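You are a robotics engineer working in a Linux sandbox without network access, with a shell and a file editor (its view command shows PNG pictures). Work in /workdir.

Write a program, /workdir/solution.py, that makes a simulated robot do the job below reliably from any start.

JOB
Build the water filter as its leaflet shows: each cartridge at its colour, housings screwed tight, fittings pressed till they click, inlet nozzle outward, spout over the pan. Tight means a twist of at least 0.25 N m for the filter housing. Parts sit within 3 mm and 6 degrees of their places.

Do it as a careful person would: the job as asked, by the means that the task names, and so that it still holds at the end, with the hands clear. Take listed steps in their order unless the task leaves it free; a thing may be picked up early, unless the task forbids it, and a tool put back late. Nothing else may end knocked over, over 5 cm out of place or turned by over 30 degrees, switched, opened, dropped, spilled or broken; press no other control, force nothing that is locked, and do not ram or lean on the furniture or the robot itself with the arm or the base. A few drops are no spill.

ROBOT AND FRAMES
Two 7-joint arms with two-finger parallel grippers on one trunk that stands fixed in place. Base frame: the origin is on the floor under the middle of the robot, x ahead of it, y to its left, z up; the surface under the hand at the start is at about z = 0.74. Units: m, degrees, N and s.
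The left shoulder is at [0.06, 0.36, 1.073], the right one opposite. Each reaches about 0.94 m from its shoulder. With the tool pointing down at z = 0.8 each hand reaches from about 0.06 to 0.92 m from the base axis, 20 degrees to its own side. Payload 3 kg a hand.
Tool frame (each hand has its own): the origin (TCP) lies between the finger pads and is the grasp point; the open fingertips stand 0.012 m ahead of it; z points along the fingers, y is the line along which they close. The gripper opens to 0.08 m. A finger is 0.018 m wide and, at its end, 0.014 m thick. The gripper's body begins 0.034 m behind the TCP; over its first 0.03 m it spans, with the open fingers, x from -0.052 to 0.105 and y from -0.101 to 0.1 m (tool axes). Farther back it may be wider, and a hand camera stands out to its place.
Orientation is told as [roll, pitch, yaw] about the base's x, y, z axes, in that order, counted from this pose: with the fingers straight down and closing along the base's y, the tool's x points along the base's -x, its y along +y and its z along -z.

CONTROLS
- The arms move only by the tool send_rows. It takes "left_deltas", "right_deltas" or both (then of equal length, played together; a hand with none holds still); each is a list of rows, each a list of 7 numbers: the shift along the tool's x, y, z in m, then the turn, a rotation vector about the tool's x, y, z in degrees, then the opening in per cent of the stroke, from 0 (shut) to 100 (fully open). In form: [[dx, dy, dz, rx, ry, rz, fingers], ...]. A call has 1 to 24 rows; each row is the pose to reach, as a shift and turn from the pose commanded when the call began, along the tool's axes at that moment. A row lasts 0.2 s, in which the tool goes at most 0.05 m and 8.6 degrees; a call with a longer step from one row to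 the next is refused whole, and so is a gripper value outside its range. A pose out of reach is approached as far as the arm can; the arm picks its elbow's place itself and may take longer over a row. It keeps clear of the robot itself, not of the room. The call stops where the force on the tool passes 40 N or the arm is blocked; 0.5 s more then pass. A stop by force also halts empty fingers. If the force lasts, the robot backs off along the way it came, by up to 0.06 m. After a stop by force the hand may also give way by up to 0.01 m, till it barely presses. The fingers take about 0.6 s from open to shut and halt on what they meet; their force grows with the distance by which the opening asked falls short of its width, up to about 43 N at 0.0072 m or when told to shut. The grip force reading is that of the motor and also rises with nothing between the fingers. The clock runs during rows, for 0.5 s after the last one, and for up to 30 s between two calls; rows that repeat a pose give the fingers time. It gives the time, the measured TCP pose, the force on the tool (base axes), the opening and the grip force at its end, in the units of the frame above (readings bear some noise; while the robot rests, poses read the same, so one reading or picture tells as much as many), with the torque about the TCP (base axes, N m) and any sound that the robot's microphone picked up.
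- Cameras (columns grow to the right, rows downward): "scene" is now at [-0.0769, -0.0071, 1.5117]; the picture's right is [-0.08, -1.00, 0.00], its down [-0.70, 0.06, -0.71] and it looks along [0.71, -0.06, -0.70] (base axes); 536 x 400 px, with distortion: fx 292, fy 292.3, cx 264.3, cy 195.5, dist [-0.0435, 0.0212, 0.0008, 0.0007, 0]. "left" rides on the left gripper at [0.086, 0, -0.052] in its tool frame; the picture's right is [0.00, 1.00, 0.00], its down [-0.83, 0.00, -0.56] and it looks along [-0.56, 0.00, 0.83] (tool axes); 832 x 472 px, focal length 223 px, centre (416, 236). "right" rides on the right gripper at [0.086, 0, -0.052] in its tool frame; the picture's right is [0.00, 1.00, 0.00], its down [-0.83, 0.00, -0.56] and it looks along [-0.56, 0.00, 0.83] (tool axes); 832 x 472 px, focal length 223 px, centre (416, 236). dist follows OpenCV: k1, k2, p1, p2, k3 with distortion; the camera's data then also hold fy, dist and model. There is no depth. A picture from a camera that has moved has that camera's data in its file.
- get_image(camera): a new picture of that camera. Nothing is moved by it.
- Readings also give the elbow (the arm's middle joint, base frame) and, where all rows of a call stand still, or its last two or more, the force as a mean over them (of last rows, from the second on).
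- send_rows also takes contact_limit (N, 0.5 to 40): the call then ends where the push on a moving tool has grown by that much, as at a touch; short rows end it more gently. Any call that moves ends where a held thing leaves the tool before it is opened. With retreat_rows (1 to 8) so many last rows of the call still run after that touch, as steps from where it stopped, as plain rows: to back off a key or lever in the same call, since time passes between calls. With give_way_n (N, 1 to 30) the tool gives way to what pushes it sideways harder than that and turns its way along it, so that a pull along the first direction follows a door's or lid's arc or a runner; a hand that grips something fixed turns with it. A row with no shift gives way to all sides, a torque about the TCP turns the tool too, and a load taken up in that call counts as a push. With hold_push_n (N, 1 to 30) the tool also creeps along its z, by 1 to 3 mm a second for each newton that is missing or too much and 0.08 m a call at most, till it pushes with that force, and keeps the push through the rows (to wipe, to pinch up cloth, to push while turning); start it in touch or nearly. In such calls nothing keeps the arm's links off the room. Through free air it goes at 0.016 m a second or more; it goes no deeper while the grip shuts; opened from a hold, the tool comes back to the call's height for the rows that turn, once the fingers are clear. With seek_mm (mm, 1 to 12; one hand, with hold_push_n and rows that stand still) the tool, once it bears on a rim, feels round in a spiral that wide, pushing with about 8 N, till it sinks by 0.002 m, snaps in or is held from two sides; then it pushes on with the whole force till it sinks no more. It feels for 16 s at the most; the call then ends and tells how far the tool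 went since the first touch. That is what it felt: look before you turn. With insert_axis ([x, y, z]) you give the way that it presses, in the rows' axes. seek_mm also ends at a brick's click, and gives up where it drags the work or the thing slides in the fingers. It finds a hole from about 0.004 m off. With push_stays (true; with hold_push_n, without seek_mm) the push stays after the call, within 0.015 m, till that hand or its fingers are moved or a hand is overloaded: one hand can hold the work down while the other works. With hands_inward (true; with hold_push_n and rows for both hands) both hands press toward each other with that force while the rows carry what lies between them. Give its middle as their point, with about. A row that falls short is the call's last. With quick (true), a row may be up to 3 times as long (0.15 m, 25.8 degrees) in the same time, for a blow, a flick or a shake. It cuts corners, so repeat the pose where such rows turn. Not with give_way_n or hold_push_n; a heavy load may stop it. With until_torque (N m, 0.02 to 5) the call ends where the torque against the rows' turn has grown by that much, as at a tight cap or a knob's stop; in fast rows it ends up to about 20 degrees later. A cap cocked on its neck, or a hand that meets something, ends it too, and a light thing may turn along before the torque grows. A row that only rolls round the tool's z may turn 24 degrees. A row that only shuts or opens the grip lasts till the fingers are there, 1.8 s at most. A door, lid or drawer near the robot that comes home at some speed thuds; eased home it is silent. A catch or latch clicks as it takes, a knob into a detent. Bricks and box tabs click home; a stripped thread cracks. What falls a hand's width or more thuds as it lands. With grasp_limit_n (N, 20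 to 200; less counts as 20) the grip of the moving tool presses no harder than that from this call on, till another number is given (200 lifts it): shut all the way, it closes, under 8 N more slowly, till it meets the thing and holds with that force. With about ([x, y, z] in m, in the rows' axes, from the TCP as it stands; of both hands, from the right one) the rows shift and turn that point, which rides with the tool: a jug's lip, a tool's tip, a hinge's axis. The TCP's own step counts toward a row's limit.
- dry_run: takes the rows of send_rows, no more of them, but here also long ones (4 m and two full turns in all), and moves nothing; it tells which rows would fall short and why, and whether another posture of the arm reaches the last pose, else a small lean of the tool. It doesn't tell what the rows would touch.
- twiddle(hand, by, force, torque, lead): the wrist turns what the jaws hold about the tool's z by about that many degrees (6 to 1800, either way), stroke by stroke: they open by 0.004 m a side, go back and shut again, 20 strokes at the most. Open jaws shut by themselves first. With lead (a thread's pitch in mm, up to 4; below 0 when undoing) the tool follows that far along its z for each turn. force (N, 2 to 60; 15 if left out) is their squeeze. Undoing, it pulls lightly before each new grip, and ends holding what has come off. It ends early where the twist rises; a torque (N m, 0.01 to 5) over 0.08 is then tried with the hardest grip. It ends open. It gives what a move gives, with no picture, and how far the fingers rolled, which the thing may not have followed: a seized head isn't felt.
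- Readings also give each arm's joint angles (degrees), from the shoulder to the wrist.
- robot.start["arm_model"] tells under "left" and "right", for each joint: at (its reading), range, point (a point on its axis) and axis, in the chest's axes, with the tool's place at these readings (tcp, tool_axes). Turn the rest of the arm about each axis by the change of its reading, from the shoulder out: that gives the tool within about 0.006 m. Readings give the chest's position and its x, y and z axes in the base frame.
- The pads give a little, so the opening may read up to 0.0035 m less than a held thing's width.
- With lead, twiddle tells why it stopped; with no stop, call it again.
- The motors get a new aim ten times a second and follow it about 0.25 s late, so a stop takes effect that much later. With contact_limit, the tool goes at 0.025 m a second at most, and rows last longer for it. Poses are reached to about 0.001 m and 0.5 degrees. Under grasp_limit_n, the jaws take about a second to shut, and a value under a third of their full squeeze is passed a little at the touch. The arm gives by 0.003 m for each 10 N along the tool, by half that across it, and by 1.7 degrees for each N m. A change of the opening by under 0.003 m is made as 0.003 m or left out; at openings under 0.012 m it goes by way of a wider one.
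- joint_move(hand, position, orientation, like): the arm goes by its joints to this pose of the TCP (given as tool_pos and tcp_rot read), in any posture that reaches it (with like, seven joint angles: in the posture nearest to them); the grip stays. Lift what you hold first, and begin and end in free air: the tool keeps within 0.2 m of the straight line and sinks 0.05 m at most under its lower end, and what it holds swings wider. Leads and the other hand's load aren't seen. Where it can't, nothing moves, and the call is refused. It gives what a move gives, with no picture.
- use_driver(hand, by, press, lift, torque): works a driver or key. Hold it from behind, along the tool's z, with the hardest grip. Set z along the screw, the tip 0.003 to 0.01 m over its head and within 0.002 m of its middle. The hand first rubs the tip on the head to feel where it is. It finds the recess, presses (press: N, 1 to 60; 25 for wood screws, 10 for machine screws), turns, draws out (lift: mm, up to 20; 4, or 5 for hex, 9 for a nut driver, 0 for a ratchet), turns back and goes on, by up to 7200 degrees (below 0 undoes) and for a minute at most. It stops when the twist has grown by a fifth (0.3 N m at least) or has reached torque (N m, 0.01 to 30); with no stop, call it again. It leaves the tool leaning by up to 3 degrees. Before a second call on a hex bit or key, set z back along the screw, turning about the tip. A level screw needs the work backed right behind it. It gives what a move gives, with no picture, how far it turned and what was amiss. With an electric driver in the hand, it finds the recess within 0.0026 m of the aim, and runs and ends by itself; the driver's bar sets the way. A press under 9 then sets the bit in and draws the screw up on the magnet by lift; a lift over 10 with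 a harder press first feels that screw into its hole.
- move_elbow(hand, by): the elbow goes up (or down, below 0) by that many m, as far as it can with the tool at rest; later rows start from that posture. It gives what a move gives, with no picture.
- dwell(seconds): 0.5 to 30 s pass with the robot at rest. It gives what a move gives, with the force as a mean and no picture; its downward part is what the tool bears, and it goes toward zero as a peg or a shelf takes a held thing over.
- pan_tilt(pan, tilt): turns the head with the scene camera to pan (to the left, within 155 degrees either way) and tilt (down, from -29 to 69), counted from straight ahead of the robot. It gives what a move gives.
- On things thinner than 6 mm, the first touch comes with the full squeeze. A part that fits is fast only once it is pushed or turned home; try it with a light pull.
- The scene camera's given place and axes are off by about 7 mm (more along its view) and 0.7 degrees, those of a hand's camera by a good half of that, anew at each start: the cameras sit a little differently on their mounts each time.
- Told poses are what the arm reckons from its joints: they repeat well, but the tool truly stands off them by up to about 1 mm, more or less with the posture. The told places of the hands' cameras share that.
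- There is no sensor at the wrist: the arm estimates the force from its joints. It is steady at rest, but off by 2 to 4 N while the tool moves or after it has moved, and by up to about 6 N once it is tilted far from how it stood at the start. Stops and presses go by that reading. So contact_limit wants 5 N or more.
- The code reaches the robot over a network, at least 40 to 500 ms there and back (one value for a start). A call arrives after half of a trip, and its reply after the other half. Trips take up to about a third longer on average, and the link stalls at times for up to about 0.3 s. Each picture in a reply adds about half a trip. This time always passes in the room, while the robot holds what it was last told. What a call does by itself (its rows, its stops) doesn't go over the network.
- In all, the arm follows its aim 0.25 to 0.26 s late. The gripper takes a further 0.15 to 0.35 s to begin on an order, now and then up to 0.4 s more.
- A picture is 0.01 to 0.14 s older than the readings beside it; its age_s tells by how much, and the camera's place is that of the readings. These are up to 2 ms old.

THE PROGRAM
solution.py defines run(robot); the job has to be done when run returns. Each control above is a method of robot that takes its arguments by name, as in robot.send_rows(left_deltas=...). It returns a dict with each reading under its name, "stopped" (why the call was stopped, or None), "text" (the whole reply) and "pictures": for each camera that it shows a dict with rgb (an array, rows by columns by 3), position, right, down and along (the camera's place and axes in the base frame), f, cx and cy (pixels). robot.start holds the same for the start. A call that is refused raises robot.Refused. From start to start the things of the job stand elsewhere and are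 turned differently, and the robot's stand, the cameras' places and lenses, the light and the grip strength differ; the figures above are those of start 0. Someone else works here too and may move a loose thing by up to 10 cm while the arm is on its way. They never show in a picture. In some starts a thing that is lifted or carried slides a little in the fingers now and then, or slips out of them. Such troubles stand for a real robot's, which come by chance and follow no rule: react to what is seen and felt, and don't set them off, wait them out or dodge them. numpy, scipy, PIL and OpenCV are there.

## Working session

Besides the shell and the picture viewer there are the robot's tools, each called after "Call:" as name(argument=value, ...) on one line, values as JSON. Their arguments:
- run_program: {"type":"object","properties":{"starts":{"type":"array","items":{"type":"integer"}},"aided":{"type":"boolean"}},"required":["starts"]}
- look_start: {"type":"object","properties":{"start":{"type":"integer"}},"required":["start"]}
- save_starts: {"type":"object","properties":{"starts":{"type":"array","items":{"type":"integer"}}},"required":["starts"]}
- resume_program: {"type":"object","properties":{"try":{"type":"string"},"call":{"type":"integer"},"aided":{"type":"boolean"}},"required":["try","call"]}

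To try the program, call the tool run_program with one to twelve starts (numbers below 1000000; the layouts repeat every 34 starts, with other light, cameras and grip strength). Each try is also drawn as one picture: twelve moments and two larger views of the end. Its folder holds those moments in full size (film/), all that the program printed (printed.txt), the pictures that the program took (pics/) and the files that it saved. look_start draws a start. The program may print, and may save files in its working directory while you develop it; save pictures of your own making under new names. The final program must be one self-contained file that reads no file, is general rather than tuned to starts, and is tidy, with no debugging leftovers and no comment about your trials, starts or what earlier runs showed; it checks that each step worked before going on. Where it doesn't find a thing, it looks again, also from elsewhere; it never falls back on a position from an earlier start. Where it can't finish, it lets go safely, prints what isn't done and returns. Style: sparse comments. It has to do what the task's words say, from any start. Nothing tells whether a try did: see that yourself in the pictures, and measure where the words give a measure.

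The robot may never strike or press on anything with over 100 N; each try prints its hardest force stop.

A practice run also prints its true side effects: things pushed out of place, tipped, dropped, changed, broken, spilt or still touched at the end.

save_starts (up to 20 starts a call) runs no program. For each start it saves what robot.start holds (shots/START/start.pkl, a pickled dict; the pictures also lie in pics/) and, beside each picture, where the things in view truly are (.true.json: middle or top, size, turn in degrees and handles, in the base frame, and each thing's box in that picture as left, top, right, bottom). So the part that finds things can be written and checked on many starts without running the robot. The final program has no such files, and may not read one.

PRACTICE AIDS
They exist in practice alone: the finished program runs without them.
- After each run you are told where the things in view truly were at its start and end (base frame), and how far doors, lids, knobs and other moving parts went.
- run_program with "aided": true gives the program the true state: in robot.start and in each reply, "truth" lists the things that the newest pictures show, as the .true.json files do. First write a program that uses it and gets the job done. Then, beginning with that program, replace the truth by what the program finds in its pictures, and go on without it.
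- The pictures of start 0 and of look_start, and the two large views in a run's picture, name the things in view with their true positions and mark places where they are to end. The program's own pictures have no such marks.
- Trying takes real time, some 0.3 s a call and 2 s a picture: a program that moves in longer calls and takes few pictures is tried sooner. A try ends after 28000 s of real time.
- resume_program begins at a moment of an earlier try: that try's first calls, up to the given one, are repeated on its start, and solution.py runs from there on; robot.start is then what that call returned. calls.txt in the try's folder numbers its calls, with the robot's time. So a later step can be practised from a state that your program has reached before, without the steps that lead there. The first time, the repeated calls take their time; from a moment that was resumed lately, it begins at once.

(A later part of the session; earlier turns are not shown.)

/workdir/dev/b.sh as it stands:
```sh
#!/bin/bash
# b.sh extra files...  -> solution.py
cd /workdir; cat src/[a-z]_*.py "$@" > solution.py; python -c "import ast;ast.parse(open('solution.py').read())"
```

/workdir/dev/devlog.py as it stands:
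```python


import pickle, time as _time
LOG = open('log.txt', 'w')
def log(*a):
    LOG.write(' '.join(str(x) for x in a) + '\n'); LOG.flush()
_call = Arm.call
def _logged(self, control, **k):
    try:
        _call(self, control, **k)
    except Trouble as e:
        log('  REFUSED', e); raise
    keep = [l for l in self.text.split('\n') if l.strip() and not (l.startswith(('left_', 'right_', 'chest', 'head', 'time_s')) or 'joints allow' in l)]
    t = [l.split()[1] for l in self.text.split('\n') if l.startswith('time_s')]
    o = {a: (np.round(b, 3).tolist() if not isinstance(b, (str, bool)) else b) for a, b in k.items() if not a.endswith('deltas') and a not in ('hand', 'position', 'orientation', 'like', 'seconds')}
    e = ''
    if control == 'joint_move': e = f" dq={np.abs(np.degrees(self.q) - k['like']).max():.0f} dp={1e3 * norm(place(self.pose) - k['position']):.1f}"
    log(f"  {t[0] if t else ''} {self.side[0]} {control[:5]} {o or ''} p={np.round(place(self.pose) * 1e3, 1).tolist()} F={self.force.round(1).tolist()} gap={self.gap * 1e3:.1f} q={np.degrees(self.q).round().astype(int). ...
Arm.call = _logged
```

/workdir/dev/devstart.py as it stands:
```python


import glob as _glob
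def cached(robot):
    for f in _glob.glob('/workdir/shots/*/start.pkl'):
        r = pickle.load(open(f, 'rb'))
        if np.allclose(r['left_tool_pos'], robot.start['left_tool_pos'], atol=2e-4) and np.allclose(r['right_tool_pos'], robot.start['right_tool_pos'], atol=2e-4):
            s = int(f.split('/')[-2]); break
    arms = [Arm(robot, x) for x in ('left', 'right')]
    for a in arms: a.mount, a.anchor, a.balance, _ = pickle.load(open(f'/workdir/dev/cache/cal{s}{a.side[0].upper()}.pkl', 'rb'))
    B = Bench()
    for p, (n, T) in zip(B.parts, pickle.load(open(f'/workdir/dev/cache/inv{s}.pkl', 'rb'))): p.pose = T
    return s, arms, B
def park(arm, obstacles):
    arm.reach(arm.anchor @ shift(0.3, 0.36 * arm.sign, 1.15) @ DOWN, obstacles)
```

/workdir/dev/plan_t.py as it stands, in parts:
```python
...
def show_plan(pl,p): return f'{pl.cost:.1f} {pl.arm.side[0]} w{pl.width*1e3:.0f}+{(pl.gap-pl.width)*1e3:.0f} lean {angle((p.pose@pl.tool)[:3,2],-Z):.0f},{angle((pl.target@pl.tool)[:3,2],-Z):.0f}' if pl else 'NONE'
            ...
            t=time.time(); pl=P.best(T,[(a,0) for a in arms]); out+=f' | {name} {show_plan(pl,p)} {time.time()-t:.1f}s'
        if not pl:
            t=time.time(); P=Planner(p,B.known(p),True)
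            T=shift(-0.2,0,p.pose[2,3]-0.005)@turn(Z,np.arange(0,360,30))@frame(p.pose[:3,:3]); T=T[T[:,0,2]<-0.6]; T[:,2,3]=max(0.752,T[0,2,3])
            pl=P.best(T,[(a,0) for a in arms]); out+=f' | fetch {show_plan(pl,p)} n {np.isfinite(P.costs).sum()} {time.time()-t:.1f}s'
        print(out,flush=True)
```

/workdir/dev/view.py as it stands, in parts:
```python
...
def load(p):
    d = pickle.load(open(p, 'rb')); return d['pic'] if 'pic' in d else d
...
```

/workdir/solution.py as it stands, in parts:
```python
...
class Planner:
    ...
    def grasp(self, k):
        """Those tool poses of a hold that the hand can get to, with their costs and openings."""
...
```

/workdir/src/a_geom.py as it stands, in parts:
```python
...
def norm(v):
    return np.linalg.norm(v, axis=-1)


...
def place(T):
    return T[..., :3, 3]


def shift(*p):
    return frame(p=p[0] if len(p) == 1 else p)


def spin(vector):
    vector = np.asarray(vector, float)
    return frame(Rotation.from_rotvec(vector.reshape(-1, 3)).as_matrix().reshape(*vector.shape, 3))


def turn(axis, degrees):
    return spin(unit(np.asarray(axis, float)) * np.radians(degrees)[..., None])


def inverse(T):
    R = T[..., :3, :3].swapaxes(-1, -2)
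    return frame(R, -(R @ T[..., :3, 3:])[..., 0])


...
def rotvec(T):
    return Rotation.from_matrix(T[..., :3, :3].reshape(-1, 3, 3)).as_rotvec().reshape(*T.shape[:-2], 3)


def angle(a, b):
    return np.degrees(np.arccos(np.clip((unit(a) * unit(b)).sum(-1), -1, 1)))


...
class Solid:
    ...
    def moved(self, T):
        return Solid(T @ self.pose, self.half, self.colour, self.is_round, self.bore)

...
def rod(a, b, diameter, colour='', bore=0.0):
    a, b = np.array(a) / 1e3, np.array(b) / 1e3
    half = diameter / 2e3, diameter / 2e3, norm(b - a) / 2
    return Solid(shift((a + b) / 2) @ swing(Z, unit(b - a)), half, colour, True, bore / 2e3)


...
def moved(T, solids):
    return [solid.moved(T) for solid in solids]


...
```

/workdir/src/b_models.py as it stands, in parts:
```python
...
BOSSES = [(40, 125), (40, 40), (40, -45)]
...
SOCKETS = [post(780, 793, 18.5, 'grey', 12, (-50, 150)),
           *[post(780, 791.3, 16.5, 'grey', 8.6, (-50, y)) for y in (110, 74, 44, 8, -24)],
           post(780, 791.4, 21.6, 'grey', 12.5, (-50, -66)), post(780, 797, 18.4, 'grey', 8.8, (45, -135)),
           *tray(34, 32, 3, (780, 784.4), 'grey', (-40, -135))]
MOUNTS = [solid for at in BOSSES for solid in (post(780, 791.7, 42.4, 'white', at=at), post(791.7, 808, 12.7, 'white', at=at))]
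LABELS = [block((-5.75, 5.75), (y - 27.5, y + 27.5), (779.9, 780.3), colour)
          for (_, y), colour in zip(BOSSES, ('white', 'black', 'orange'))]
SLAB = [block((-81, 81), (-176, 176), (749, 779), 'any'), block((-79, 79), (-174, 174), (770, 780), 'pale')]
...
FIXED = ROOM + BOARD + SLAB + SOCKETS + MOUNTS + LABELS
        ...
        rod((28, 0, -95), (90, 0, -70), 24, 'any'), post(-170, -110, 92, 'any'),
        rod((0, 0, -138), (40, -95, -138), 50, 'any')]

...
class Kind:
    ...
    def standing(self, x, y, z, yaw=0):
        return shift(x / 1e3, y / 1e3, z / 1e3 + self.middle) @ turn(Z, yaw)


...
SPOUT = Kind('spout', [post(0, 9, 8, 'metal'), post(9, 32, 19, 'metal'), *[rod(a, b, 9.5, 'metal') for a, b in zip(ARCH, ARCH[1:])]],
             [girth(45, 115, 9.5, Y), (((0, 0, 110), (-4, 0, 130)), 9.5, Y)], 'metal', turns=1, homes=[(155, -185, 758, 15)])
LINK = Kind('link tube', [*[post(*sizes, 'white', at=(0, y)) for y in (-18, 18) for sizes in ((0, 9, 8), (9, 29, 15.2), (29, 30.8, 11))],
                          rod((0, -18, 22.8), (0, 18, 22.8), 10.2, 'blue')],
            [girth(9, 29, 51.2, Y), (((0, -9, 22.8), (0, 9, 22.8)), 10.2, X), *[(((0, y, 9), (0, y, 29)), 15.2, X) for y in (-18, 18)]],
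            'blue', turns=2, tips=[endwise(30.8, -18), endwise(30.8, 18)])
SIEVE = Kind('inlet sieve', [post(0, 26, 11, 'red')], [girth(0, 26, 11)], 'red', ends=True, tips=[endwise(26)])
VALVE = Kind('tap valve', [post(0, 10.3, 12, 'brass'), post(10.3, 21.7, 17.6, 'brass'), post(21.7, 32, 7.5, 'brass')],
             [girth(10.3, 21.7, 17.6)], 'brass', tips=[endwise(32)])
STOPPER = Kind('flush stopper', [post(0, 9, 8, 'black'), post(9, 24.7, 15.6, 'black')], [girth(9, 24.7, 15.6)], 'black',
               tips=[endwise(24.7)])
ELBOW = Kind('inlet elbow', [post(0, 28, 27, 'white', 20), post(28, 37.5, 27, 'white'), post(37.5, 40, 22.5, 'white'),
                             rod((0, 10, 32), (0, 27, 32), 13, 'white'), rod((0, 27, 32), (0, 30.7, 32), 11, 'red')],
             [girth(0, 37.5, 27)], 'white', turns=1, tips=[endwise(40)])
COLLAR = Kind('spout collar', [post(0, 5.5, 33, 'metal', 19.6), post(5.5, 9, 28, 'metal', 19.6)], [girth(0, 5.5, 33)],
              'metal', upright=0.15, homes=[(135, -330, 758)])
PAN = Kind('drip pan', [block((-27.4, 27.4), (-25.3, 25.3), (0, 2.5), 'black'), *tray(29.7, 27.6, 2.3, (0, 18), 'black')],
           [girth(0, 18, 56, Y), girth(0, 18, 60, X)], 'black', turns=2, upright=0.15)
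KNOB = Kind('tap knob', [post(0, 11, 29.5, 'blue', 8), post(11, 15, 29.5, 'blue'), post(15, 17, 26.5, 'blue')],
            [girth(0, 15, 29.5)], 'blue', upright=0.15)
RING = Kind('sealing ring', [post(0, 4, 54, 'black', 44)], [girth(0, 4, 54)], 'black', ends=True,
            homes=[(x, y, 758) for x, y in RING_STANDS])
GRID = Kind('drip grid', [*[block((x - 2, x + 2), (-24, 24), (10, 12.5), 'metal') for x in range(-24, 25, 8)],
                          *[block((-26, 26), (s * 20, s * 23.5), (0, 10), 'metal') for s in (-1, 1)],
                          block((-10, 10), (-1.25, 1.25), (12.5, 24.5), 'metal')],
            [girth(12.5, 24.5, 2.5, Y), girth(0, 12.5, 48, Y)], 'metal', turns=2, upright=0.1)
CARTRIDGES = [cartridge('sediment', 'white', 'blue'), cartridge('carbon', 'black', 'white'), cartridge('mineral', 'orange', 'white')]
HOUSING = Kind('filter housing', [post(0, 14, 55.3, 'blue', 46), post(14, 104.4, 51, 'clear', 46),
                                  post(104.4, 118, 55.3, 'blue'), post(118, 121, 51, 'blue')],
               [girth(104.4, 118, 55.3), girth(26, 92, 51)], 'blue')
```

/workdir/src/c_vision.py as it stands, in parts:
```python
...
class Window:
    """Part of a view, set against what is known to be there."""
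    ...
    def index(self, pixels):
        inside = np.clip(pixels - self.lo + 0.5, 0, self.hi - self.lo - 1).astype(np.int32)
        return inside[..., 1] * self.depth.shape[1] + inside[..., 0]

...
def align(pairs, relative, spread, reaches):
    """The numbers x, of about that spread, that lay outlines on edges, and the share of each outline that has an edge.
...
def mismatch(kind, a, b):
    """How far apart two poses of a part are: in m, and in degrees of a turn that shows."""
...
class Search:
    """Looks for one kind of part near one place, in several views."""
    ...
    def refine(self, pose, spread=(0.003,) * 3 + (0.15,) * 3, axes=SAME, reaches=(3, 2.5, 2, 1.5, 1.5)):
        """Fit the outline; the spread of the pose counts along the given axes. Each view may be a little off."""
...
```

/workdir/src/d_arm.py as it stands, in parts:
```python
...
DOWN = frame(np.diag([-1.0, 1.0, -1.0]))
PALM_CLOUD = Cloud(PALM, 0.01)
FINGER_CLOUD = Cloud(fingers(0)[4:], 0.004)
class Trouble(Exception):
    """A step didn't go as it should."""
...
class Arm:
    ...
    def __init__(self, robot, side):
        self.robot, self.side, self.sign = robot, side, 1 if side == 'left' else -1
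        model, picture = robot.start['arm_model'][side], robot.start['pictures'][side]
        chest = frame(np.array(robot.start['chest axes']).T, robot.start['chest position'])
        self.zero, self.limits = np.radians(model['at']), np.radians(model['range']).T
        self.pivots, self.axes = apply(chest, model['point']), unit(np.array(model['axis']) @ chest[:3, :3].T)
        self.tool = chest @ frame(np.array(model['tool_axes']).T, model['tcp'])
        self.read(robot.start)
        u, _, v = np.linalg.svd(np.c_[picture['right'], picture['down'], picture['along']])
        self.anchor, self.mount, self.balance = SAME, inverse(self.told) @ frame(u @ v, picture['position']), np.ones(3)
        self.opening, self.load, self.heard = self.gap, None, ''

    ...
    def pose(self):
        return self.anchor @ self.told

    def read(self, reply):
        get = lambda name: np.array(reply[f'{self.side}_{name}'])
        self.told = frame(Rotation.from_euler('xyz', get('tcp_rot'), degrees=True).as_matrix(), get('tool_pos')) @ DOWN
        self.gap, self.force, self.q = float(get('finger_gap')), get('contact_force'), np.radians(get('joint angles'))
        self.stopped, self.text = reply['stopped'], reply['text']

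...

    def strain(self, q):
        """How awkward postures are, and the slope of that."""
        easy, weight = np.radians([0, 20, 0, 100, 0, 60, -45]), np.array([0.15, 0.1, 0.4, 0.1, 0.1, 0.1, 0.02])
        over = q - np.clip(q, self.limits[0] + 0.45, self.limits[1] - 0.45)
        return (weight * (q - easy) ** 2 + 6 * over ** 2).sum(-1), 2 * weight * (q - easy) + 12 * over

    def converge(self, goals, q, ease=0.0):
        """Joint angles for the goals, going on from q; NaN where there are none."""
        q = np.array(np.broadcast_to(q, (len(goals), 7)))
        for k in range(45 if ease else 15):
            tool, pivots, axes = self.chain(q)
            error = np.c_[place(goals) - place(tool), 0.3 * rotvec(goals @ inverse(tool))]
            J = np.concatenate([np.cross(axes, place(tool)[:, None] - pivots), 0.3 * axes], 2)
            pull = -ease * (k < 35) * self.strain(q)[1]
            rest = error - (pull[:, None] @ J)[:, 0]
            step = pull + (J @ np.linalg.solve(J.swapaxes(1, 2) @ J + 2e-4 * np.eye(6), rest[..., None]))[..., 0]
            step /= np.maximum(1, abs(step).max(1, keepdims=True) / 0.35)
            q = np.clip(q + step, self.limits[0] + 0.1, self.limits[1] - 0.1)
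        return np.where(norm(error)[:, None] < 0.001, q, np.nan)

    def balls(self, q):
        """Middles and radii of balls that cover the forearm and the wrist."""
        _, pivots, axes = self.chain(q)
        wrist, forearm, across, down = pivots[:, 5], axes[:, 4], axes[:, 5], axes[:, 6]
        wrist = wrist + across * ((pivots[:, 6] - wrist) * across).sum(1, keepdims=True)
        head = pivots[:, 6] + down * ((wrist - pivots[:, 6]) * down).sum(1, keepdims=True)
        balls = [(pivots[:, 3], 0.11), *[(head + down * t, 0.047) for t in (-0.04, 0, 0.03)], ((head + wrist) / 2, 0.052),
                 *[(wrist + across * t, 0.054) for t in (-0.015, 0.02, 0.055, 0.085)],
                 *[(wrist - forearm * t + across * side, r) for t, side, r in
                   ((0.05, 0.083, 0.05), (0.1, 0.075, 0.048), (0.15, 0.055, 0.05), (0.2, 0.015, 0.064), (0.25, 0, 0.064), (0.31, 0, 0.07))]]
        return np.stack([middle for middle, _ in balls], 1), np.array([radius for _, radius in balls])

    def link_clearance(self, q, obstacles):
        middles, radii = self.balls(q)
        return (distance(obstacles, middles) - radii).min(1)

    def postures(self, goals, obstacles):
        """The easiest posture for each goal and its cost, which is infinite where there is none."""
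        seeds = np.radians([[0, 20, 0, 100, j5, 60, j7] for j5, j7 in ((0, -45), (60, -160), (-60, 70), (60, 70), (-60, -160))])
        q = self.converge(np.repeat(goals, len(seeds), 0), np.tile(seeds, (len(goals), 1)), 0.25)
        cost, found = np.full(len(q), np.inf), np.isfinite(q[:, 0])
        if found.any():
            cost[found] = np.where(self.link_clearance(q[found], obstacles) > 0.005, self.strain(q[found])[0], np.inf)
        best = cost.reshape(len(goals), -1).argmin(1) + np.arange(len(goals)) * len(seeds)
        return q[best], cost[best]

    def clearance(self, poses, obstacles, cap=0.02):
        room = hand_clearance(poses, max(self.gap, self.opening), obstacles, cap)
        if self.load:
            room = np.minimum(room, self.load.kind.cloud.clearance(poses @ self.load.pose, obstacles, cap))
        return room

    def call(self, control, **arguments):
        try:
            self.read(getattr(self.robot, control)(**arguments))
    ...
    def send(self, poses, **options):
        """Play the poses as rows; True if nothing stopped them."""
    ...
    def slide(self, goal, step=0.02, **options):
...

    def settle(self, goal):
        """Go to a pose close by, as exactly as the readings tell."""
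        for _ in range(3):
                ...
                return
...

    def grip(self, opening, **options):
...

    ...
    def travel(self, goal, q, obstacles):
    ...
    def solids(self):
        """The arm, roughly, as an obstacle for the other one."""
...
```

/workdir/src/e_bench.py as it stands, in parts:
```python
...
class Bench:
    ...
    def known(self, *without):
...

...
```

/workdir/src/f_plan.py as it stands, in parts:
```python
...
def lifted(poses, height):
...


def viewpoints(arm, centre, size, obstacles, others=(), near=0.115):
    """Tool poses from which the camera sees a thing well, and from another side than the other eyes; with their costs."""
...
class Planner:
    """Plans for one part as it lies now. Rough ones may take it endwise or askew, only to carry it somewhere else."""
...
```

View /tmp/a.png

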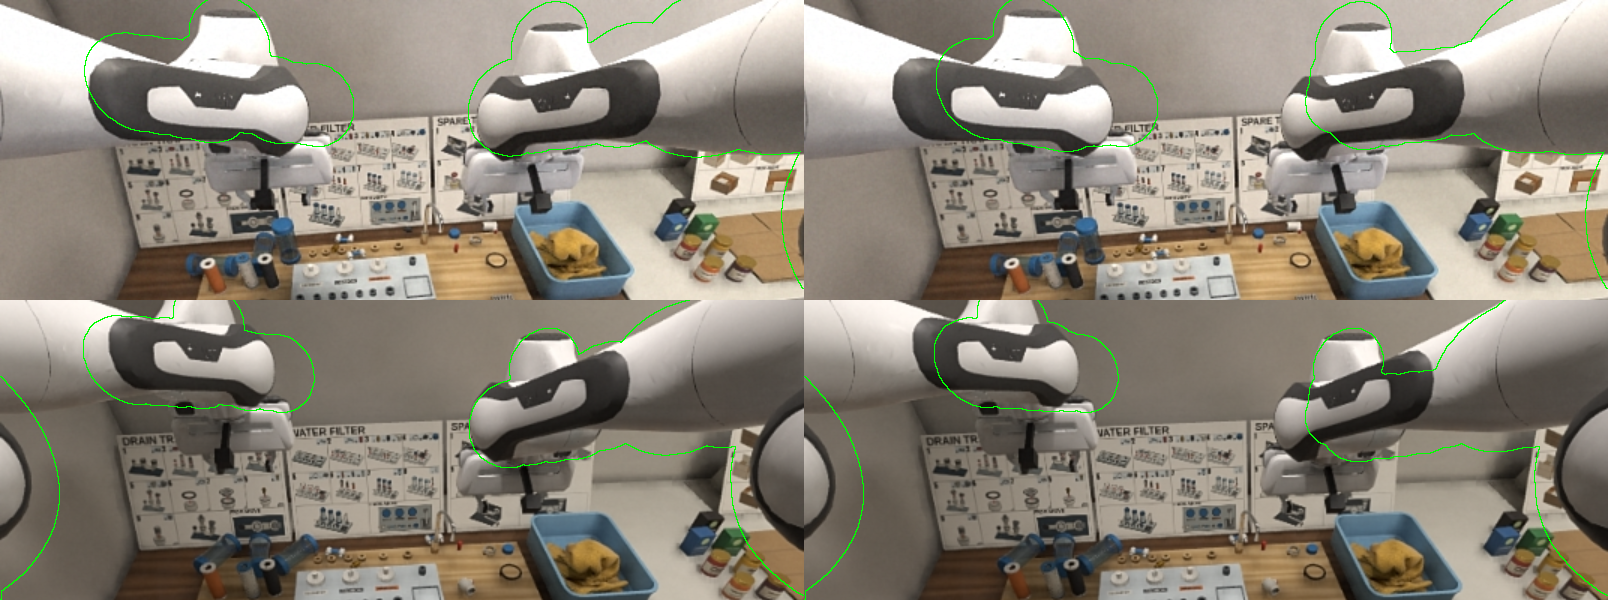

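View /workdir/runs/009_start0/film.png

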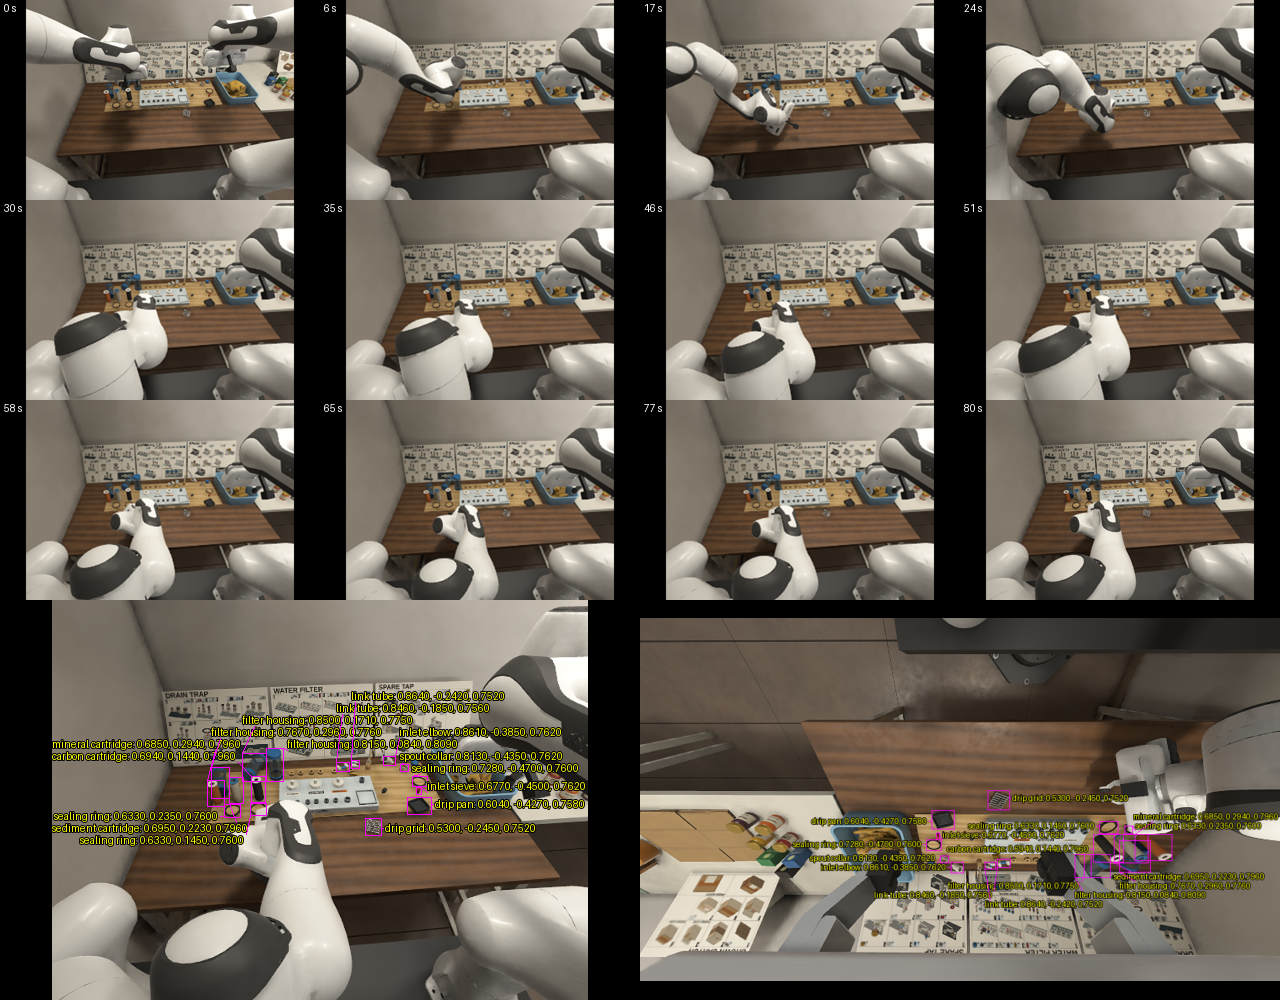

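```bash
cd /workdir; export OMP_NUM_THREADS=1 OPENBLAS_NUM_THREADS=1; python - <<'E'
s=open('src/d_arm.py').read()
s=s.replace("wrist, forearm, across, down = pivots[:, 5], axes[:, 4], axes[:, 5], axes[:, 6]","wrist, (forearm, across, down) = pivots[:, 5], -self.sign * axes[:, 4:].swapaxes(0, 1)")
s=s.replace("""    def strain(self, q):
        \"\"\"How awkward postures are, and the slope of that.\"\"\"
        easy, weight = np.radians([0, 20, 0, 100, 0, 60, -45]), np.array([0.15, 0.1, 0.4, 0.1, 0.1, 0.1, 0.02])
        over = q - np.clip(q, self.limits[0] + 0.45, self.limits[1] - 0.45)
        return (weight * (q - easy) ** 2 + 6 * over ** 2).sum(-1), 2 * weight * (q - easy) + 12 * over

    def converge(self, goals, q, ease=0.0):
        \"\"\"Joint angles for the goals, going on from q; NaN where there are none.\"\"\"
""","""    def strain(self, q, easy=EASY):
        \"\"\"How awkward postures are, and the slope of that.\"\"\"
        weight = np.array([0.15, 0.1, 0.4, 0.1, 0.1, 0.1, 0.02])
        over = q - np.clip(q, self.limits[0] + 0.45, self.limits[1] - 0.45)
        return (weight * (q - easy) ** 2 + 6 * over ** 2).sum(-1), 2 * weight * (q - easy) + 12 * over

    def converge(self, goals, q, easy=None):
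        \"\"\"Joint angles for the goals, going on from q and drawn toward an easy posture; NaN where there are none.\"\"\"
""")
s=s.replace("for k in range(45 if ease else 15):","for k in range(15 if easy is None else 40):")
s=s.replace("pull = -ease * (k < 35) * self.strain(q)[1]","pull = -0.25 * self.strain(q, easy)[1] if k < 30 and easy is not None else 0 * q")
s=s.replace("q = np.clip(q + step, self.limits[0] + 0.1, self.limits[1] - 0.1)","q = np.clip(q + step, *self.limits + [[0.1], [-0.1]])")
s=s.replace("self.zero, self.limits = np.radians(model['at']), np.radians(model['range']).T\n","self.zero, self.limits = np.radians(model['at']), np.radians(model['range']).T\n        self.limits[0, 3] = np.radians(30)\n")
a=s.index('    def postures'); b=s.index('    def clearance')
s=s[:a]+'''    def postures(self, goals, obstacles):
        """The easiest posture for each goal and its cost, which is infinite where there is none."""
        seeds = np.radians([[0, 20, 0, 100, j5, 60, j7] for j5, j7 in ((0, -45), (60, -160), (-60, 70), (60, 70), (-60, -160))])
        best, least, left = np.zeros((len(goals), 7)), np.full(len(goals), np.inf), np.arange(len(goals))
        for elbow in (0, -1, 1):
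            easy = EASY + np.eye(7)[2] * elbow
            q = self.converge(np.repeat(goals[left], len(seeds), 0), np.tile(seeds, (len(left), 1)), easy)
            found, q = np.isfinite(q[:, 0]), np.nan_to_num(q)
            room = self.link_clearance(q, obstacles)
            cost = np.where(found & (room > 0.003), self.strain(q)[0] + np.clip(1 - room / 0.02, 0, 1), np.inf)
            k = cost.reshape(len(left), -1).argmin(1) + np.arange(len(left)) * len(seeds)
            best[left], least[left] = q[k], cost[k]
            left = left[np.isinf(cost[k]) & found.reshape(len(left), -1).any(1)]
            if not len(left):
                break
        return best, least

'''+s[b:]
s=s.replace("PALM_CLOUD =","EASY = np.radians([0, 20, 0, 100, 0, 60, -45])\nPALM_CLOUD =")
open('src/d_arm.py','w').write(s)
s=open('src/b_models.py').read()
s=s.replace("rod((0, 0, -138), (40, -95, -138), 50, 'any')]","*[rod((0, 0, -138), (40, y, -138), 50, 'any') for y in (-95, 95)]]")
open('src/b_models.py','w').write(s)
s=open('dev/plan_t.py').read()
s=s.replace("        print(out,flush=True)\n","""        if not pl:
            near=sorted([o for o in B.parts if o is not p and o.pose is not None],key=lambda o:norm(place(o.pose)-place(p.pose)))
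            sp=[o for o in B.parts if o.kind is SPOUT]
            for name,wo in (('spout',sp),('others',[o for o in near if o.kind is not SPOUT]),('all',near)):
                P=Planner(p,B.known(p,*wo),True); pl=P.best(T,[(a,0) for a in arms]); out+=f' | w/o {name} {show_plan(pl,p)} n {np.isfinite(P.costs).sum()}'
            print(out,place(arms[0].anchor),flush=True)
""")
open('dev/plan_t.py','w').write(s)
E
python dev/plan_t.py 0 1 2 3 4 > /tmp/p0.txt 2>&1 & python dev/plan_t.py 5 8 10 14 15 > /tmp/p1.txt 2>&1; wait; cat /tmp/p0.txt /tmp/p1.txt | sed 's/| direct.*| fetch/| fetch/'
```

```text
1 p valve  [ 215 -205  750] az  108 n 0 0.2s | fetch NONE n 13 0.9s | w/o spout 1.3 r w32+16 lean 3,3 n 238 | w/o others NONE n 13 | w/o all 1.3 r w32+16 lean 3,3 n 238 [-0.629  0.005 -0.001]
2 nk tube  [209  76 749] az  111 n 0 0.2s | fetch NONE n 0 1.1s | w/o spout NONE n 0 | w/o others 2.1 l w31+16 lean 15,15 n 205 | w/o all 2.1 l w31+16 lean 15,15 n 205 [-0.629  0.004 -0.   ]
3 t elbow  [ 199 -390  755] az  -97 n 0 0.4s | fetch NONE n 5 1.8s | w/o spout NONE n 5 | w/o others NONE n 5 | w/o all NONE n 5 [-0.628  0.005  0.001]
3 stopper  [ 220 -147  748] az  -99 n 0 0.1s | fetch NONE n 20 0.6s | w/o spout 1.7 r w25+16 lean 10,10 n 123 | w/o others NONE n 20 | w/o all 1.7 r w25+16 lean 10,10 n 123 [-0.628  0.005  0.001]
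5 nk tube  [192 128 753] az   86 n 0 0.2s | fetch NONE n 0 1.1s | w/o spout NONE n 0 | w/o others 1.3 l w31+16 lean 1,1 n 749 | w/o all 1.3 l w31+16 lean 1,1 n 749 [-0.629  0.055  0.   ]
8 nk tube  [ 210 -186  748] az  -11 n 0 0.2s | fetch NONE n 19 1.1s | w/o spout 1.2 r w51+16 lean 1,1 n 251 | w/o others NONE n 19 | w/o all 1.2 r w51+16 lean 1,1 n 254 [-0.629  0.055  0.   ]
10 p valve  [ 205 -185  750] az   69 n 0 0.2s | fetch NONE n 5 0.8s | w/o spout 0.9 r w32+16 lean 3,3 n 300 | w/o others NONE n 5 | w/o all 0.9 r w32+16 lean 3,3 n 300 [-0.63   0.055 -0.   ]
14 nk tube  [176 -11 755] az  111 n 0 0.2s | fetch NONE n 69 1.5s | w/o spout NONE n 69 | w/o others NONE n 77 | w/o all NONE n 77 [-0.628  0.053  0.   ]
14 stopper  [ 205 -214  749] az   46 n 0 0.2s | fetch NONE n 17 0.9s | w/o spout 1.7 r w25+16 lean 7,7 n 304 | w/o others NONE n 17 | w/o all 1.7 r w25+16 lean 7,7 n 304 [-0.628  0.053  0.   ]
```

```bash
cd /workdir; export OMP_NUM_THREADS=1 OPENBLAS_NUM_THREADS=1
python - <<'E'
s=open('dev/devlog.py').read()
s=s.replace("dp={1e3 * norm(place(self.pose) - k['position']):.1f}","dp={1e3 * norm(place(self.told) - k['position']):.1f}")
s=s.replace("or 'joints allow' in l)","or 'joints allow' in l or 'stops so far' in l)").replace("{keep or ''}\")","{'STOP ' if self.stopped else ''}{keep or ''}\")")
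open('dev/devlog.py','w').write(s)
E
cat > dev/e4lib.py <<'E'


GOAL = {'link1': (LINK, (-50, 92, 782.3)), 'link2': (LINK, (-50, 26, 782.3)), 'sieve': (SIEVE, (-50, 150, 781)), 'valve': (VALVE, (-50, -66, 781.1)),
        'stopper': (STOPPER, (-50, -24, 782.3)), 'elbow': (ELBOW, (-50, 150, 780)), 'knob': (KNOB, (-50, -66, 803)), 'collar': (COLLAR, (45, -135, 780)),
        'pan': (PAN, (-40, -135, 780)), 'grid': (GRID, (-40, -135, 782.5)), 'spout': (SPOUT, (45, -135, 788)),
        **{f'ring{k}': (RING, (*at, 780)) for k, at in enumerate(BOSSES)}, **{f'cart{k}': (CARTRIDGES[k], (*at, 791.7)) for k, at in enumerate(BOSSES)},
        **{f'housing{k}': (HOUSING, (*at, 784)) for k, at in enumerate(BOSSES)}}
def variants(kind, goal):
    T = goal @ turn(Z, np.arange(0, 360, 360 / (kind.turns or 12)))
    return np.vstack([T, T @ turn(X, 180)]) if kind.ends else T
def mm(T): return (place(T) * 1e3).round(1).tolist()
class Lab:
    def __init__(self, robot):
        self.robot = robot; self.s, self.arms, self.B = cached(robot); self.n = 0; self.parked = set()
    def obs(self, arm, *wo): return self.B.known(*wo) + [x for a in self.arms if a is not arm for x in a.solids()]
    def use(self, arm):
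        for a in self.arms:
            if a is not arm and a not in self.parked: park(a, self.obs(a)); self.parked.add(a)
        self.parked.discard(arm)
    def look(self, arm, name):
        v = arm.look(); self.n += 1
        pickle.dump(dict(rgb=v.rgb, lens=v.lens, tool=v.tool, gap=v.gap, anchor=arm.anchor, mount=arm.mount, balance=arm.balance, parts=[(p.kind.name, p.pose, p.held) for p in self.B.parts]), open(f'v{self.n:03d}_{name}.pkl', 'wb'))
        return v
    def observe(self, arm, centre, size, name, n=2, wo=()):
        views = []
        for _ in range(n):
            tools, costs = viewpoints(arm, centre, size, self.obs(arm, *wo), [place(v.pose) for v in views])
            q, strain = arm.postures(tools[:60], self.obs(arm)); k = np.argmin(costs[:60] + 0.5 * strain)
            arm.travel(tools[k], q[k], self.obs(arm)); views.append(self.look(arm, name))
        return views
    def pick(self, part, targets, lean=1.0, rough=False, squeeze=None, arms=None):
        t = _time.time()
        plan = Planner(part, self.B.known(part), rough).best(targets, [(a, 0) for a in arms or self.arms], lean)
        if not plan: raise Trouble('no plan')
        arm = plan.arm; grasp = part.pose @ plan.tool
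        log('PLAN', part.kind.name, f'{plan.cost:.1f}', arm.side, f'w {plan.width * 1e3:.0f} gap {plan.gap * 1e3:.0f} lean {angle(grasp[:3, 2], -Z):.0f},{angle((plan.target @ plan.tool)[:3, 2], -Z):.0f}', 'tcp', mm(plan.tool), f'{_time.time() - t:.1f}s')
        self.use(arm); arm.grip(plan.gap)
        arm.travel(lifted(grasp, 0.04), plan.postures[0], self.obs(arm))
        v = self.look(arm, 'hover')
        f = Search(part.kind, [v], self.B.known(part), place(part.pose), 0.01).refine(part.pose, (0.002, 0.002, 0.0005, 0.02, 0.02, 0.08))
        log('HOVER', mm(part.pose), mm(f.pose), f'q {f.quality:.2f} fill {f.fill:.2f}', np.round(mismatch(part.kind, part.pose, f.pose), 4))
        part.pose = f.pose; grasp = part.pose @ plan.tool
        arm.slide(lifted(grasp, 0.03)); arm.slide(lifted(grasp, 0.004), contact_limit=8); arm.slide(grasp, 0.002, contact_limit=6)
        arm.grip(0 if squeeze is None else plan.width - squeeze)
        log('GRIP gap %.1f width %.1f' % (arm.gap * 1e3, plan.width * 1e3))
        part.pose, part.held, arm.load = inverse(arm.pose) @ part.pose, True, part
        arm.slide(lifted(arm.pose, 0.012), 0.004); arm.slide(lifted(grasp, 0.04))
        return plan
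    def in_hand(self, arm, name='hand', base=False):
        part = arm.load; v = self.look(arm, name)
        f = Search(part.kind, [v], self.B.known(), place(arm.pose @ part.pose), 0.01, False).refine(arm.pose @ part.pose, (0.001, 0.0005, 0.001, 0.02, 0.06, 0.03), arm.pose)
        new = inverse(arm.pose) @ f.pose
        log('INHAND', mm(part.pose), mm(new), np.degrees(rotvec(new @ inverse(part.pose))).round(1), f'q {f.quality:.2f} fill {f.fill:.2f}')
        part.pose = new
        if base:
            w = Window(v, self.B.known()[len(FIXED):] + SLAB + MOUNTS + moved(f.pose, part.kind.solids)); cam = inverse(v.pose)
            x, e = align([(w, SOCKETS + LABELS)], lambda x: (cam @ shift(x[:3]) @ spin(x[3:]))[None], (0.001, 0.001, 0.0005, 0.003, 0.003, 0.003), (3, 2, 1.5, 1.5))
            log('BASE', (x * 1e3).round(1), e.mean().round(2)); arm.anchor = inverse(shift(x[:3]) @ spin(x[3:])) @ arm.anchor
    def over(self, plan, height, off=(0, 0)):
        arm = plan.arm; part = arm.load
        arm.travel(lifted(plan.target @ inverse(part.pose), max(0.04, height + 0.01)), plan.postures[1], self.obs(arm))
        arm.slide(lifted(plan.target @ inverse(part.pose), height + 0.004)); self.in_hand(arm, 'over', True)
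        arm.settle(shift(off[0], off[1], height) @ plan.target @ inverse(part.pose))
    def where(self, arm, plan, note=''):
        T = arm.pose @ arm.load.pose; log('AT', note, ((place(T) - place(plan.target)) * 1e3).round(1), arm.force)
    def release(self, plan, spare=0.007, up=0.05):
        arm = plan.arm; part = arm.load
        part.pose, part.held, arm.load = arm.pose @ part.pose, False, None
        arm.grip(min(0.08, plan.width + spare)); arm.slide(lifted(arm.pose, up))
    def check(self, arm, part, goal, n=2):
        views = self.observe(arm, place(goal), part.kind.radius, 'check', n, [part])
        S = Search(part.kind, views, self.B.known(part), place(goal), 0.015, False); f = S.refine(part.pose)
        log('CHECK', part.kind.name, 'off', ((place(f.pose) - place(goal)) * 1e3).round(1), 'turn %.1f' % mismatch(part.kind, goal, f.pose)[1], f'q {f.quality:.2f} fill {f.fill:.2f}')
        part.pose = f.pose
    def part(self, kind, k=0): return [p for p in self.B.parts if p.kind is kind][k]
    def goal(self, name): kind, at = GOAL[name]; return kind.standing(*at)
    def push(self, arm, force, rows=8, **o):
        axis = arm.pose[:3, :3].T @ -Z
        if axis[2] < 0.999: o['insert_axis'] = axis.round(4).tolist()
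        arm.send(np.repeat(arm.pose[None], rows, 0), hold_push_n=force, **o)
E
cat > dev/e4.py <<'E'


def run(robot):
    L = Lab(robot)
    def attempt(f):
        try: f()
        except Trouble as e: log('TROUBLE', e)
    def fit(name, k, height, steps, off=(0, 0), **o):
        kind = GOAL[name][0]; part = L.part(kind, k); goal = L.goal(name); log('=====', name)
        plan = L.pick(part, variants(kind, goal), **o); arm = plan.arm
        L.in_hand(arm); L.over(plan, height, off); L.where(arm, plan, 'start')
        arm.slide(lifted(arm.pose, -height - 0.006), 0.0015, contact_limit=5); L.where(arm, plan, 'touch')
        for force, extra in steps:
            L.push(arm, force, **extra); L.where(arm, plan, f'push {force} {extra}')
        L.release(plan); L.check(arm, part, plan.target)
    attempt(lambda: fit('link1', 1, 0.012, [(8, {}), (14, {}), (22, {}), (30, {})]))
    attempt(lambda: fit('sieve', 0, 0.015, [(5, {}), (10, {}), (20, {})]))
    attempt(lambda: fit('stopper', 0, 0.012, [(20, dict(seek_mm=3))]))
    attempt(lambda: fit('elbow', 0, 0.03, [(8, {}), (14, {}), (22, {}), (30, {})]))
    attempt(lambda: fit('collar', 0, 0.02, []))
    attempt(lambda: fit('pan', 0, 0.01, []))
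    attempt(lambda: fit('grid', 0, 0.02, []))
E
dev/b.sh dev/devlog.py dev/devstart.py dev/e4lib.py dev/e4.py
```

```text
(no output)
```

Call:
run_program(starts=[10])

```text
start 10: the program ran to its end; ended at 220 s after 163 calls; force stops 0; side effects: none; picture: runs/010_start10/film.png
truly, at the start (base frame, m): sealing ring middle [0.583, 0.285, 0.76], turned -90.0 degrees; sediment cartridge middle [0.704, 0.234, 0.796], turned -72.0 degrees; sealing ring middle [0.583, 0.195, 0.76], turned -90.0 degrees; carbon cartridge middle [0.668, 0.174, 0.796], turned -90.0 degrees; sealing ring middle [0.678, -0.42, 0.76], turned -90.0 degrees; mineral cartridge middle [0.676, 0.34, 0.796], turned -68.0 degrees; inlet sieve middle [0.817, -0.464, 0.753], turned -92.0 degrees; drip pan middle [0.433, -0.211, 0.749], turned 172.0 degrees; drip grid middle [0.618, -0.34, 0.761], turned 118.0 degrees; spout collar middle [0.763, -0.385, 0.762], turned -90.0 degrees; filter housing middle [0.766, 0.345, 0.775], turned 0.0 degrees; filter housing middle [0.822, 0.235, 0.773], turned 0.0 degrees; filter housing middle [0.765, 0.134, 0.809], turned -90.0 degrees; link tube middle [0.837, -0.002, 0.747], turned -133.0 degrees; link tube middle [0.772, 0.054, 0.764], turned -165.0 degrees; inlet elbow middle [0.678, -0.296, 0.769], turned -90.0 degrees
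truly, at the end (base frame, m): sealing ring middle [0.583, 0.285, 0.76], turned -90.0 degrees; sediment cartridge middle [0.704, 0.234, 0.796], turned -72.0 degrees; sealing ring middle [0.583, 0.195, 0.76], turned -90.0 degrees; carbon cartridge middle [0.668, 0.174, 0.796], turned -90.0 degrees; sealing ring middle [0.678, -0.42, 0.76], turned -90.0 degrees; mineral cartridge middle [0.676, 0.34, 0.796], turned -68.0 degrees; inlet sieve middle [0.732, -0.072, 0.755], turned 9.0 degrees; drip pan middle [0.589, -0.191, 0.79], turned 90.0 degrees; drip grid middle [0.588, -0.191, 0.805], turned 90.0 degrees; spout collar middle [0.674, -0.19, 0.783], turned -121.0 degrees; filter housing middle [0.766, 0.345, 0.775], turned 0.0 degrees; filter housing middle [0.822, 0.235, 0.773], turned 0.0 degrees; filter housing middle [0.765, 0.134, 0.809], turned -90.0 degrees; link tube middle [0.837, -0.002, 0.747], turned -133.0 degrees; link tube middle [0.578, 0.037, 0.799], turned -90.0 degrees; inlet elbow middle [0.678, -0.296, 0.769], turned -90.0 degrees
```

```bash
cd /workdir; grep -v "^  [0-9.]* [lr] \(joint\|dwell\)" runs/010_start10/log.txt | grep -v "send_  p=.* $" | sed 's/ q=\[[^]]*\]//; s/; the commanded pose.*//' | cut -c1-420
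```

```text
===== link1
PLAN link tube 1.6 left w 15 gap 31 lean 31,30 tcp [0.0, 18.0, 14.2] 1.2s
HOVER [144.0, 109.2, 766.0] [142.7, 108.8, 765.7] q 0.87 fill 0.87 [0.0014 0.412 ]
  13.9 l send_ {'contact_limit': 8} p=[125.3, 104.5, 783.9] F=[1.5, 1.0, 1.1] gap=30.8 
  15.1 l send_ {'contact_limit': 6} p=[125.5, 104.8, 779.8] F=[1.4, 1.1, 2.3] gap=30.8 
GRIP gap 13.7 width 15.2
INHAND [8.3, 0.3, 21.1] [7.9, 0.1, 21.5] [-1.1 -0.2 -0.5] q 0.88 fill 0.84
INHAND [7.9, 0.1, 21.5] [7.6, 0.2, 21.7] [-0.3 -0.4 -0.1] q 0.90 fill 0.62
BASE [-0.2 -0.2 -0.2  0.2 -1.2  1. ] 0.64
AT start [ 0.1 -0.2 12.6] [0.8 1.4 3.4]
  32.4 l send_ {'contact_limit': 5} p=[-49.4, 73.9, 814.1] F=[0.1, 2.3, 3.1] gap=13.7 STOP ["stopped in row 10 (left hand): the force on the tool changed by as much as was asked
AT touch [ 0.5 -0.5  1.7] [0.1 2.3 3.1]
  34.6 l send_ {'hold_push_n': 8, 'insert_axis': [-0.513, 0.03, 0.858]} p=[-49.3, 73.9, 813.8] F=[0.3, 3.5, 8.5] gap=13.7 
AT push 8 {} [ 0.7 -0.4  1.4] [0.3 3.5 8.5]
  36.9 l send_ {'hold_push_n': 14, 'insert_axis': [-0.515, 0.025, 0.857]} p=[-49.2, 73.6, 812.8] F=[-0.8, 4.0, 14.2] gap=13.7 
AT push 14 {} [ 0.8 -0.7  0.4] [-0.8  4.  14.2]
  39.1 l send_ {'hold_push_n': 22, 'insert_axis': [-0.515, 0.024, 0.857]} p=[-49.1, 73.5, 812.7] F=[-3.4, 6.2, 21.6] gap=13.7 
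AT push 22 {} [ 0.9 -0.8  0.3] [-3.4  6.2 21.6]
  41.4 l send_ {'hold_push_n': 30, 'insert_axis': [-0.515, 0.024, 0.857]} p=[-49.0, 73.3, 812.6] F=[-6.8, 9.1, 30.9] gap=13.7 
AT push 30 {} [ 1.  -1.1  0.2] [-6.8  9.1 30.9]
CHECK link tube off [ 0.  -0.3  1.3] turn 1.4 q 0.55 fill 0.80
===== sieve
PLAN inlet sieve 3.5 right w 11 gap 27 lean 32,30 tcp [-0.6, -1.9, 20.0] 0.5s
HOVER [189.4, -409.3, 754.5] [188.5, -409.0, 754.5] q 0.75 fill 0.86 [0.001  0.2203]
  66.8 r send_ {'contact_limit': 8} p=[187.7, -406.3, 778.0] F=[-0.9, 0.5, 1.6] gap=26.9 
  67.8 r send_ {'contact_limit': 6} p=[187.5, -406.2, 774.0] F=[-2.1, 1.8, 0.3] gap=26.9 
GRIP gap 9.0 width 11.0
INHAND [-7.9, 0.1, 18.3] [-8.3, 0.1, 17.9] [-0.1 -4.8 -0.2] q 0.67 fill 0.93
TROUBLE the arm was stopped on its way: stopped (right hand): the held thing left the tool
===== stopper
TROUBLE no plan
===== elbow
PLAN inlet elbow 0.5 right w 27 gap 43 lean 15,15 tcp [0.0, 0.0, 12.2] 4.8s
HOVER [50.2, -250.0, 770.2] [49.0, -249.9, 770.2] q 0.63 fill 0.90 [0.0012 0.8175]
  93.9 r send_ {'contact_limit': 8} p=[49.0, -250.2, 786.6] F=[0.4, 1.8, -0.4] gap=42.5 
  95.2 r send_ {'contact_limit': 6} p=[48.8, -250.4, 782.5] F=[0.5, 1.2, 1.1] gap=42.5 
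GRIP gap 26.1 width 27.0
INHAND [-2.8, 0.6, 11.6] [-3.0, -0.0, 12.1] [0.2 0.3 0.3] q 0.53 fill 0.89
TROUBLE there is no free way
===== collar
PLAN spout collar 2.8 right w 33 gap 49 lean 0,0 tcp [-0.9, 1.8, 8.0] 4.0s
HOVER [135.2, -329.9, 763.7] [134.6, -329.9, 764.0] q 0.70 fill 0.57 [0.0006 0.3876]
  121.2 r send_ {'contact_limit': 8} p=[133.5, -328.5, 776.0] F=[0.3, 1.8, -0.1] gap=49.1 
  122.5 r send_ {'contact_limit': 6} p=[133.2, -328.3, 772.3] F=[0.4, 1.1, 1.0] gap=49.1 
GRIP gap 32.0 width 33.0
INHAND [2.0, -0.6, 8.3] [1.7, -0.1, 7.8] [-0.1 -0.9 -0. ] q 0.74 fill 0.52
INHAND [1.7, -0.1, 7.8] [2.0, -0.0, 7.9] [-0.   1.3 -0. ] q 0.73 fill 0.56
BASE [-0.3  0.3  0.4 -0.2 -0.8 -0.3] 0.69
AT start [ 0.2  0.1 19.9] [-1.1  2.2  0.6]
  140.9 r send_ {'contact_limit': 5} p=[46.0, -133.7, 792.8] F=[-0.4, 1.0, 1.5] gap=32.0 STOP ["stopped in row 16 (right hand): the force on the tool changed by as much as was asked
AT touch [ 0.9 -0.7  0.3] [-0.4  1.   1.5]
CHECK spout collar off [-0.5 -0.5  0.7] turn 1.6 q 0.60 fill 0.25
===== pan
PLAN drip pan 1.1 right w 60 gap 76 lean 0,0 tcp [0.0, 0.0, 9.6] 1.1s
HOVER [-195.0, -156.4, 749.3] [-195.8, -156.2, 749.1] q 0.66 fill 0.90 [0.0009 0.4721]
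  160.4 r send_ {'contact_limit': 8} p=[-195.9, -156.8, 762.0] F=[-0.3, 0.8, 1.4] gap=76.0 
  161.5 r send_ {'contact_limit': 6} p=[-195.9, -157.0, 760.0] F=[0.1, 0.8, 1.1] gap=76.0 
GRIP gap 58.9 width 60.0
INHAND [0.1, -0.1, 10.2] [-0.3, -0.1, 9.8] [ 0.2 -0.4 -0. ] q 0.57 fill 0.92
INHAND [-0.3, -0.1, 9.8] [-0.8, 0.1, 10.1] [ 0.1 -0.4  0.3] q 0.53 fill 0.80
BASE [-0.3  0.1  0.2 -0.1  0.3  0.2] 0.62
AT start [-0.2 -0.4 10.3] [ 0.1  1.8 -0.4]
  178.6 r send_ {'contact_limit': 5} p=[-39.3, -136.1, 802.2] F=[0.9, 0.9, 1.8] gap=58.9 STOP ["stopped in row 7 (right hand): the force on the tool changed by as much as was asked
AT touch [ 0.5 -0.4  3. ] [0.9 0.9 1.8]
CHECK drip pan off [ 0.8 -1.   1.9] turn 2.4 q 0.65 fill 0.53
===== grid
PLAN drip grid 1.2 right w 2 gap 18 lean 0,0 tcp [0.0, 0.0, 14.9] 1.1s
HOVER [-10.0, -285.0, 762.2] [-9.1, -285.0, 762.0] q 0.63 fill 0.87 [0.0009 0.8221]
  194.9 r send_ {'contact_limit': 8} p=[-9.3, -284.5, 780.1] F=[-0.2, 1.8, 1.8] gap=17.9 
  195.9 r send_ {'contact_limit': 6} p=[-8.3, -285.5, 777.3] F=[-0.6, 1.8, 0.3] gap=17.9 
GRIP gap 2.0 width 2.5
INHAND [0.9, 0.0, 15.6] [0.3, -0.1, 15.6] [-0.5  1.4 -0.2] q 0.60 fill 0.82
INHAND [0.3, -0.1, 15.6] [1.0, 0.1, 15.7] [ 0.6 -2.7  0.1] q 0.68 fill 0.23
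BASE [-0.1 -0.5 -0.4 -0.2  0.5  1.3] 0.75
AT start [-0.3  0.1 19.5] [0.4 0.4 0.1]
  210.7 r send_ {'contact_limit': 5} p=[-38.9, -135.1, 825.7] F=[0.4, -0.5, 1.5] gap=2.0 STOP ["stopped in row 6 (right hand): the force on the tool changed by as much as was asked
AT touch [-0.2  0.2 15.2] [ 0.4 -0.5  1.5]
CHECK drip grid off [ 0.  -0.1 14.1] turn 1.2 q 0.48 fill 0.55
```

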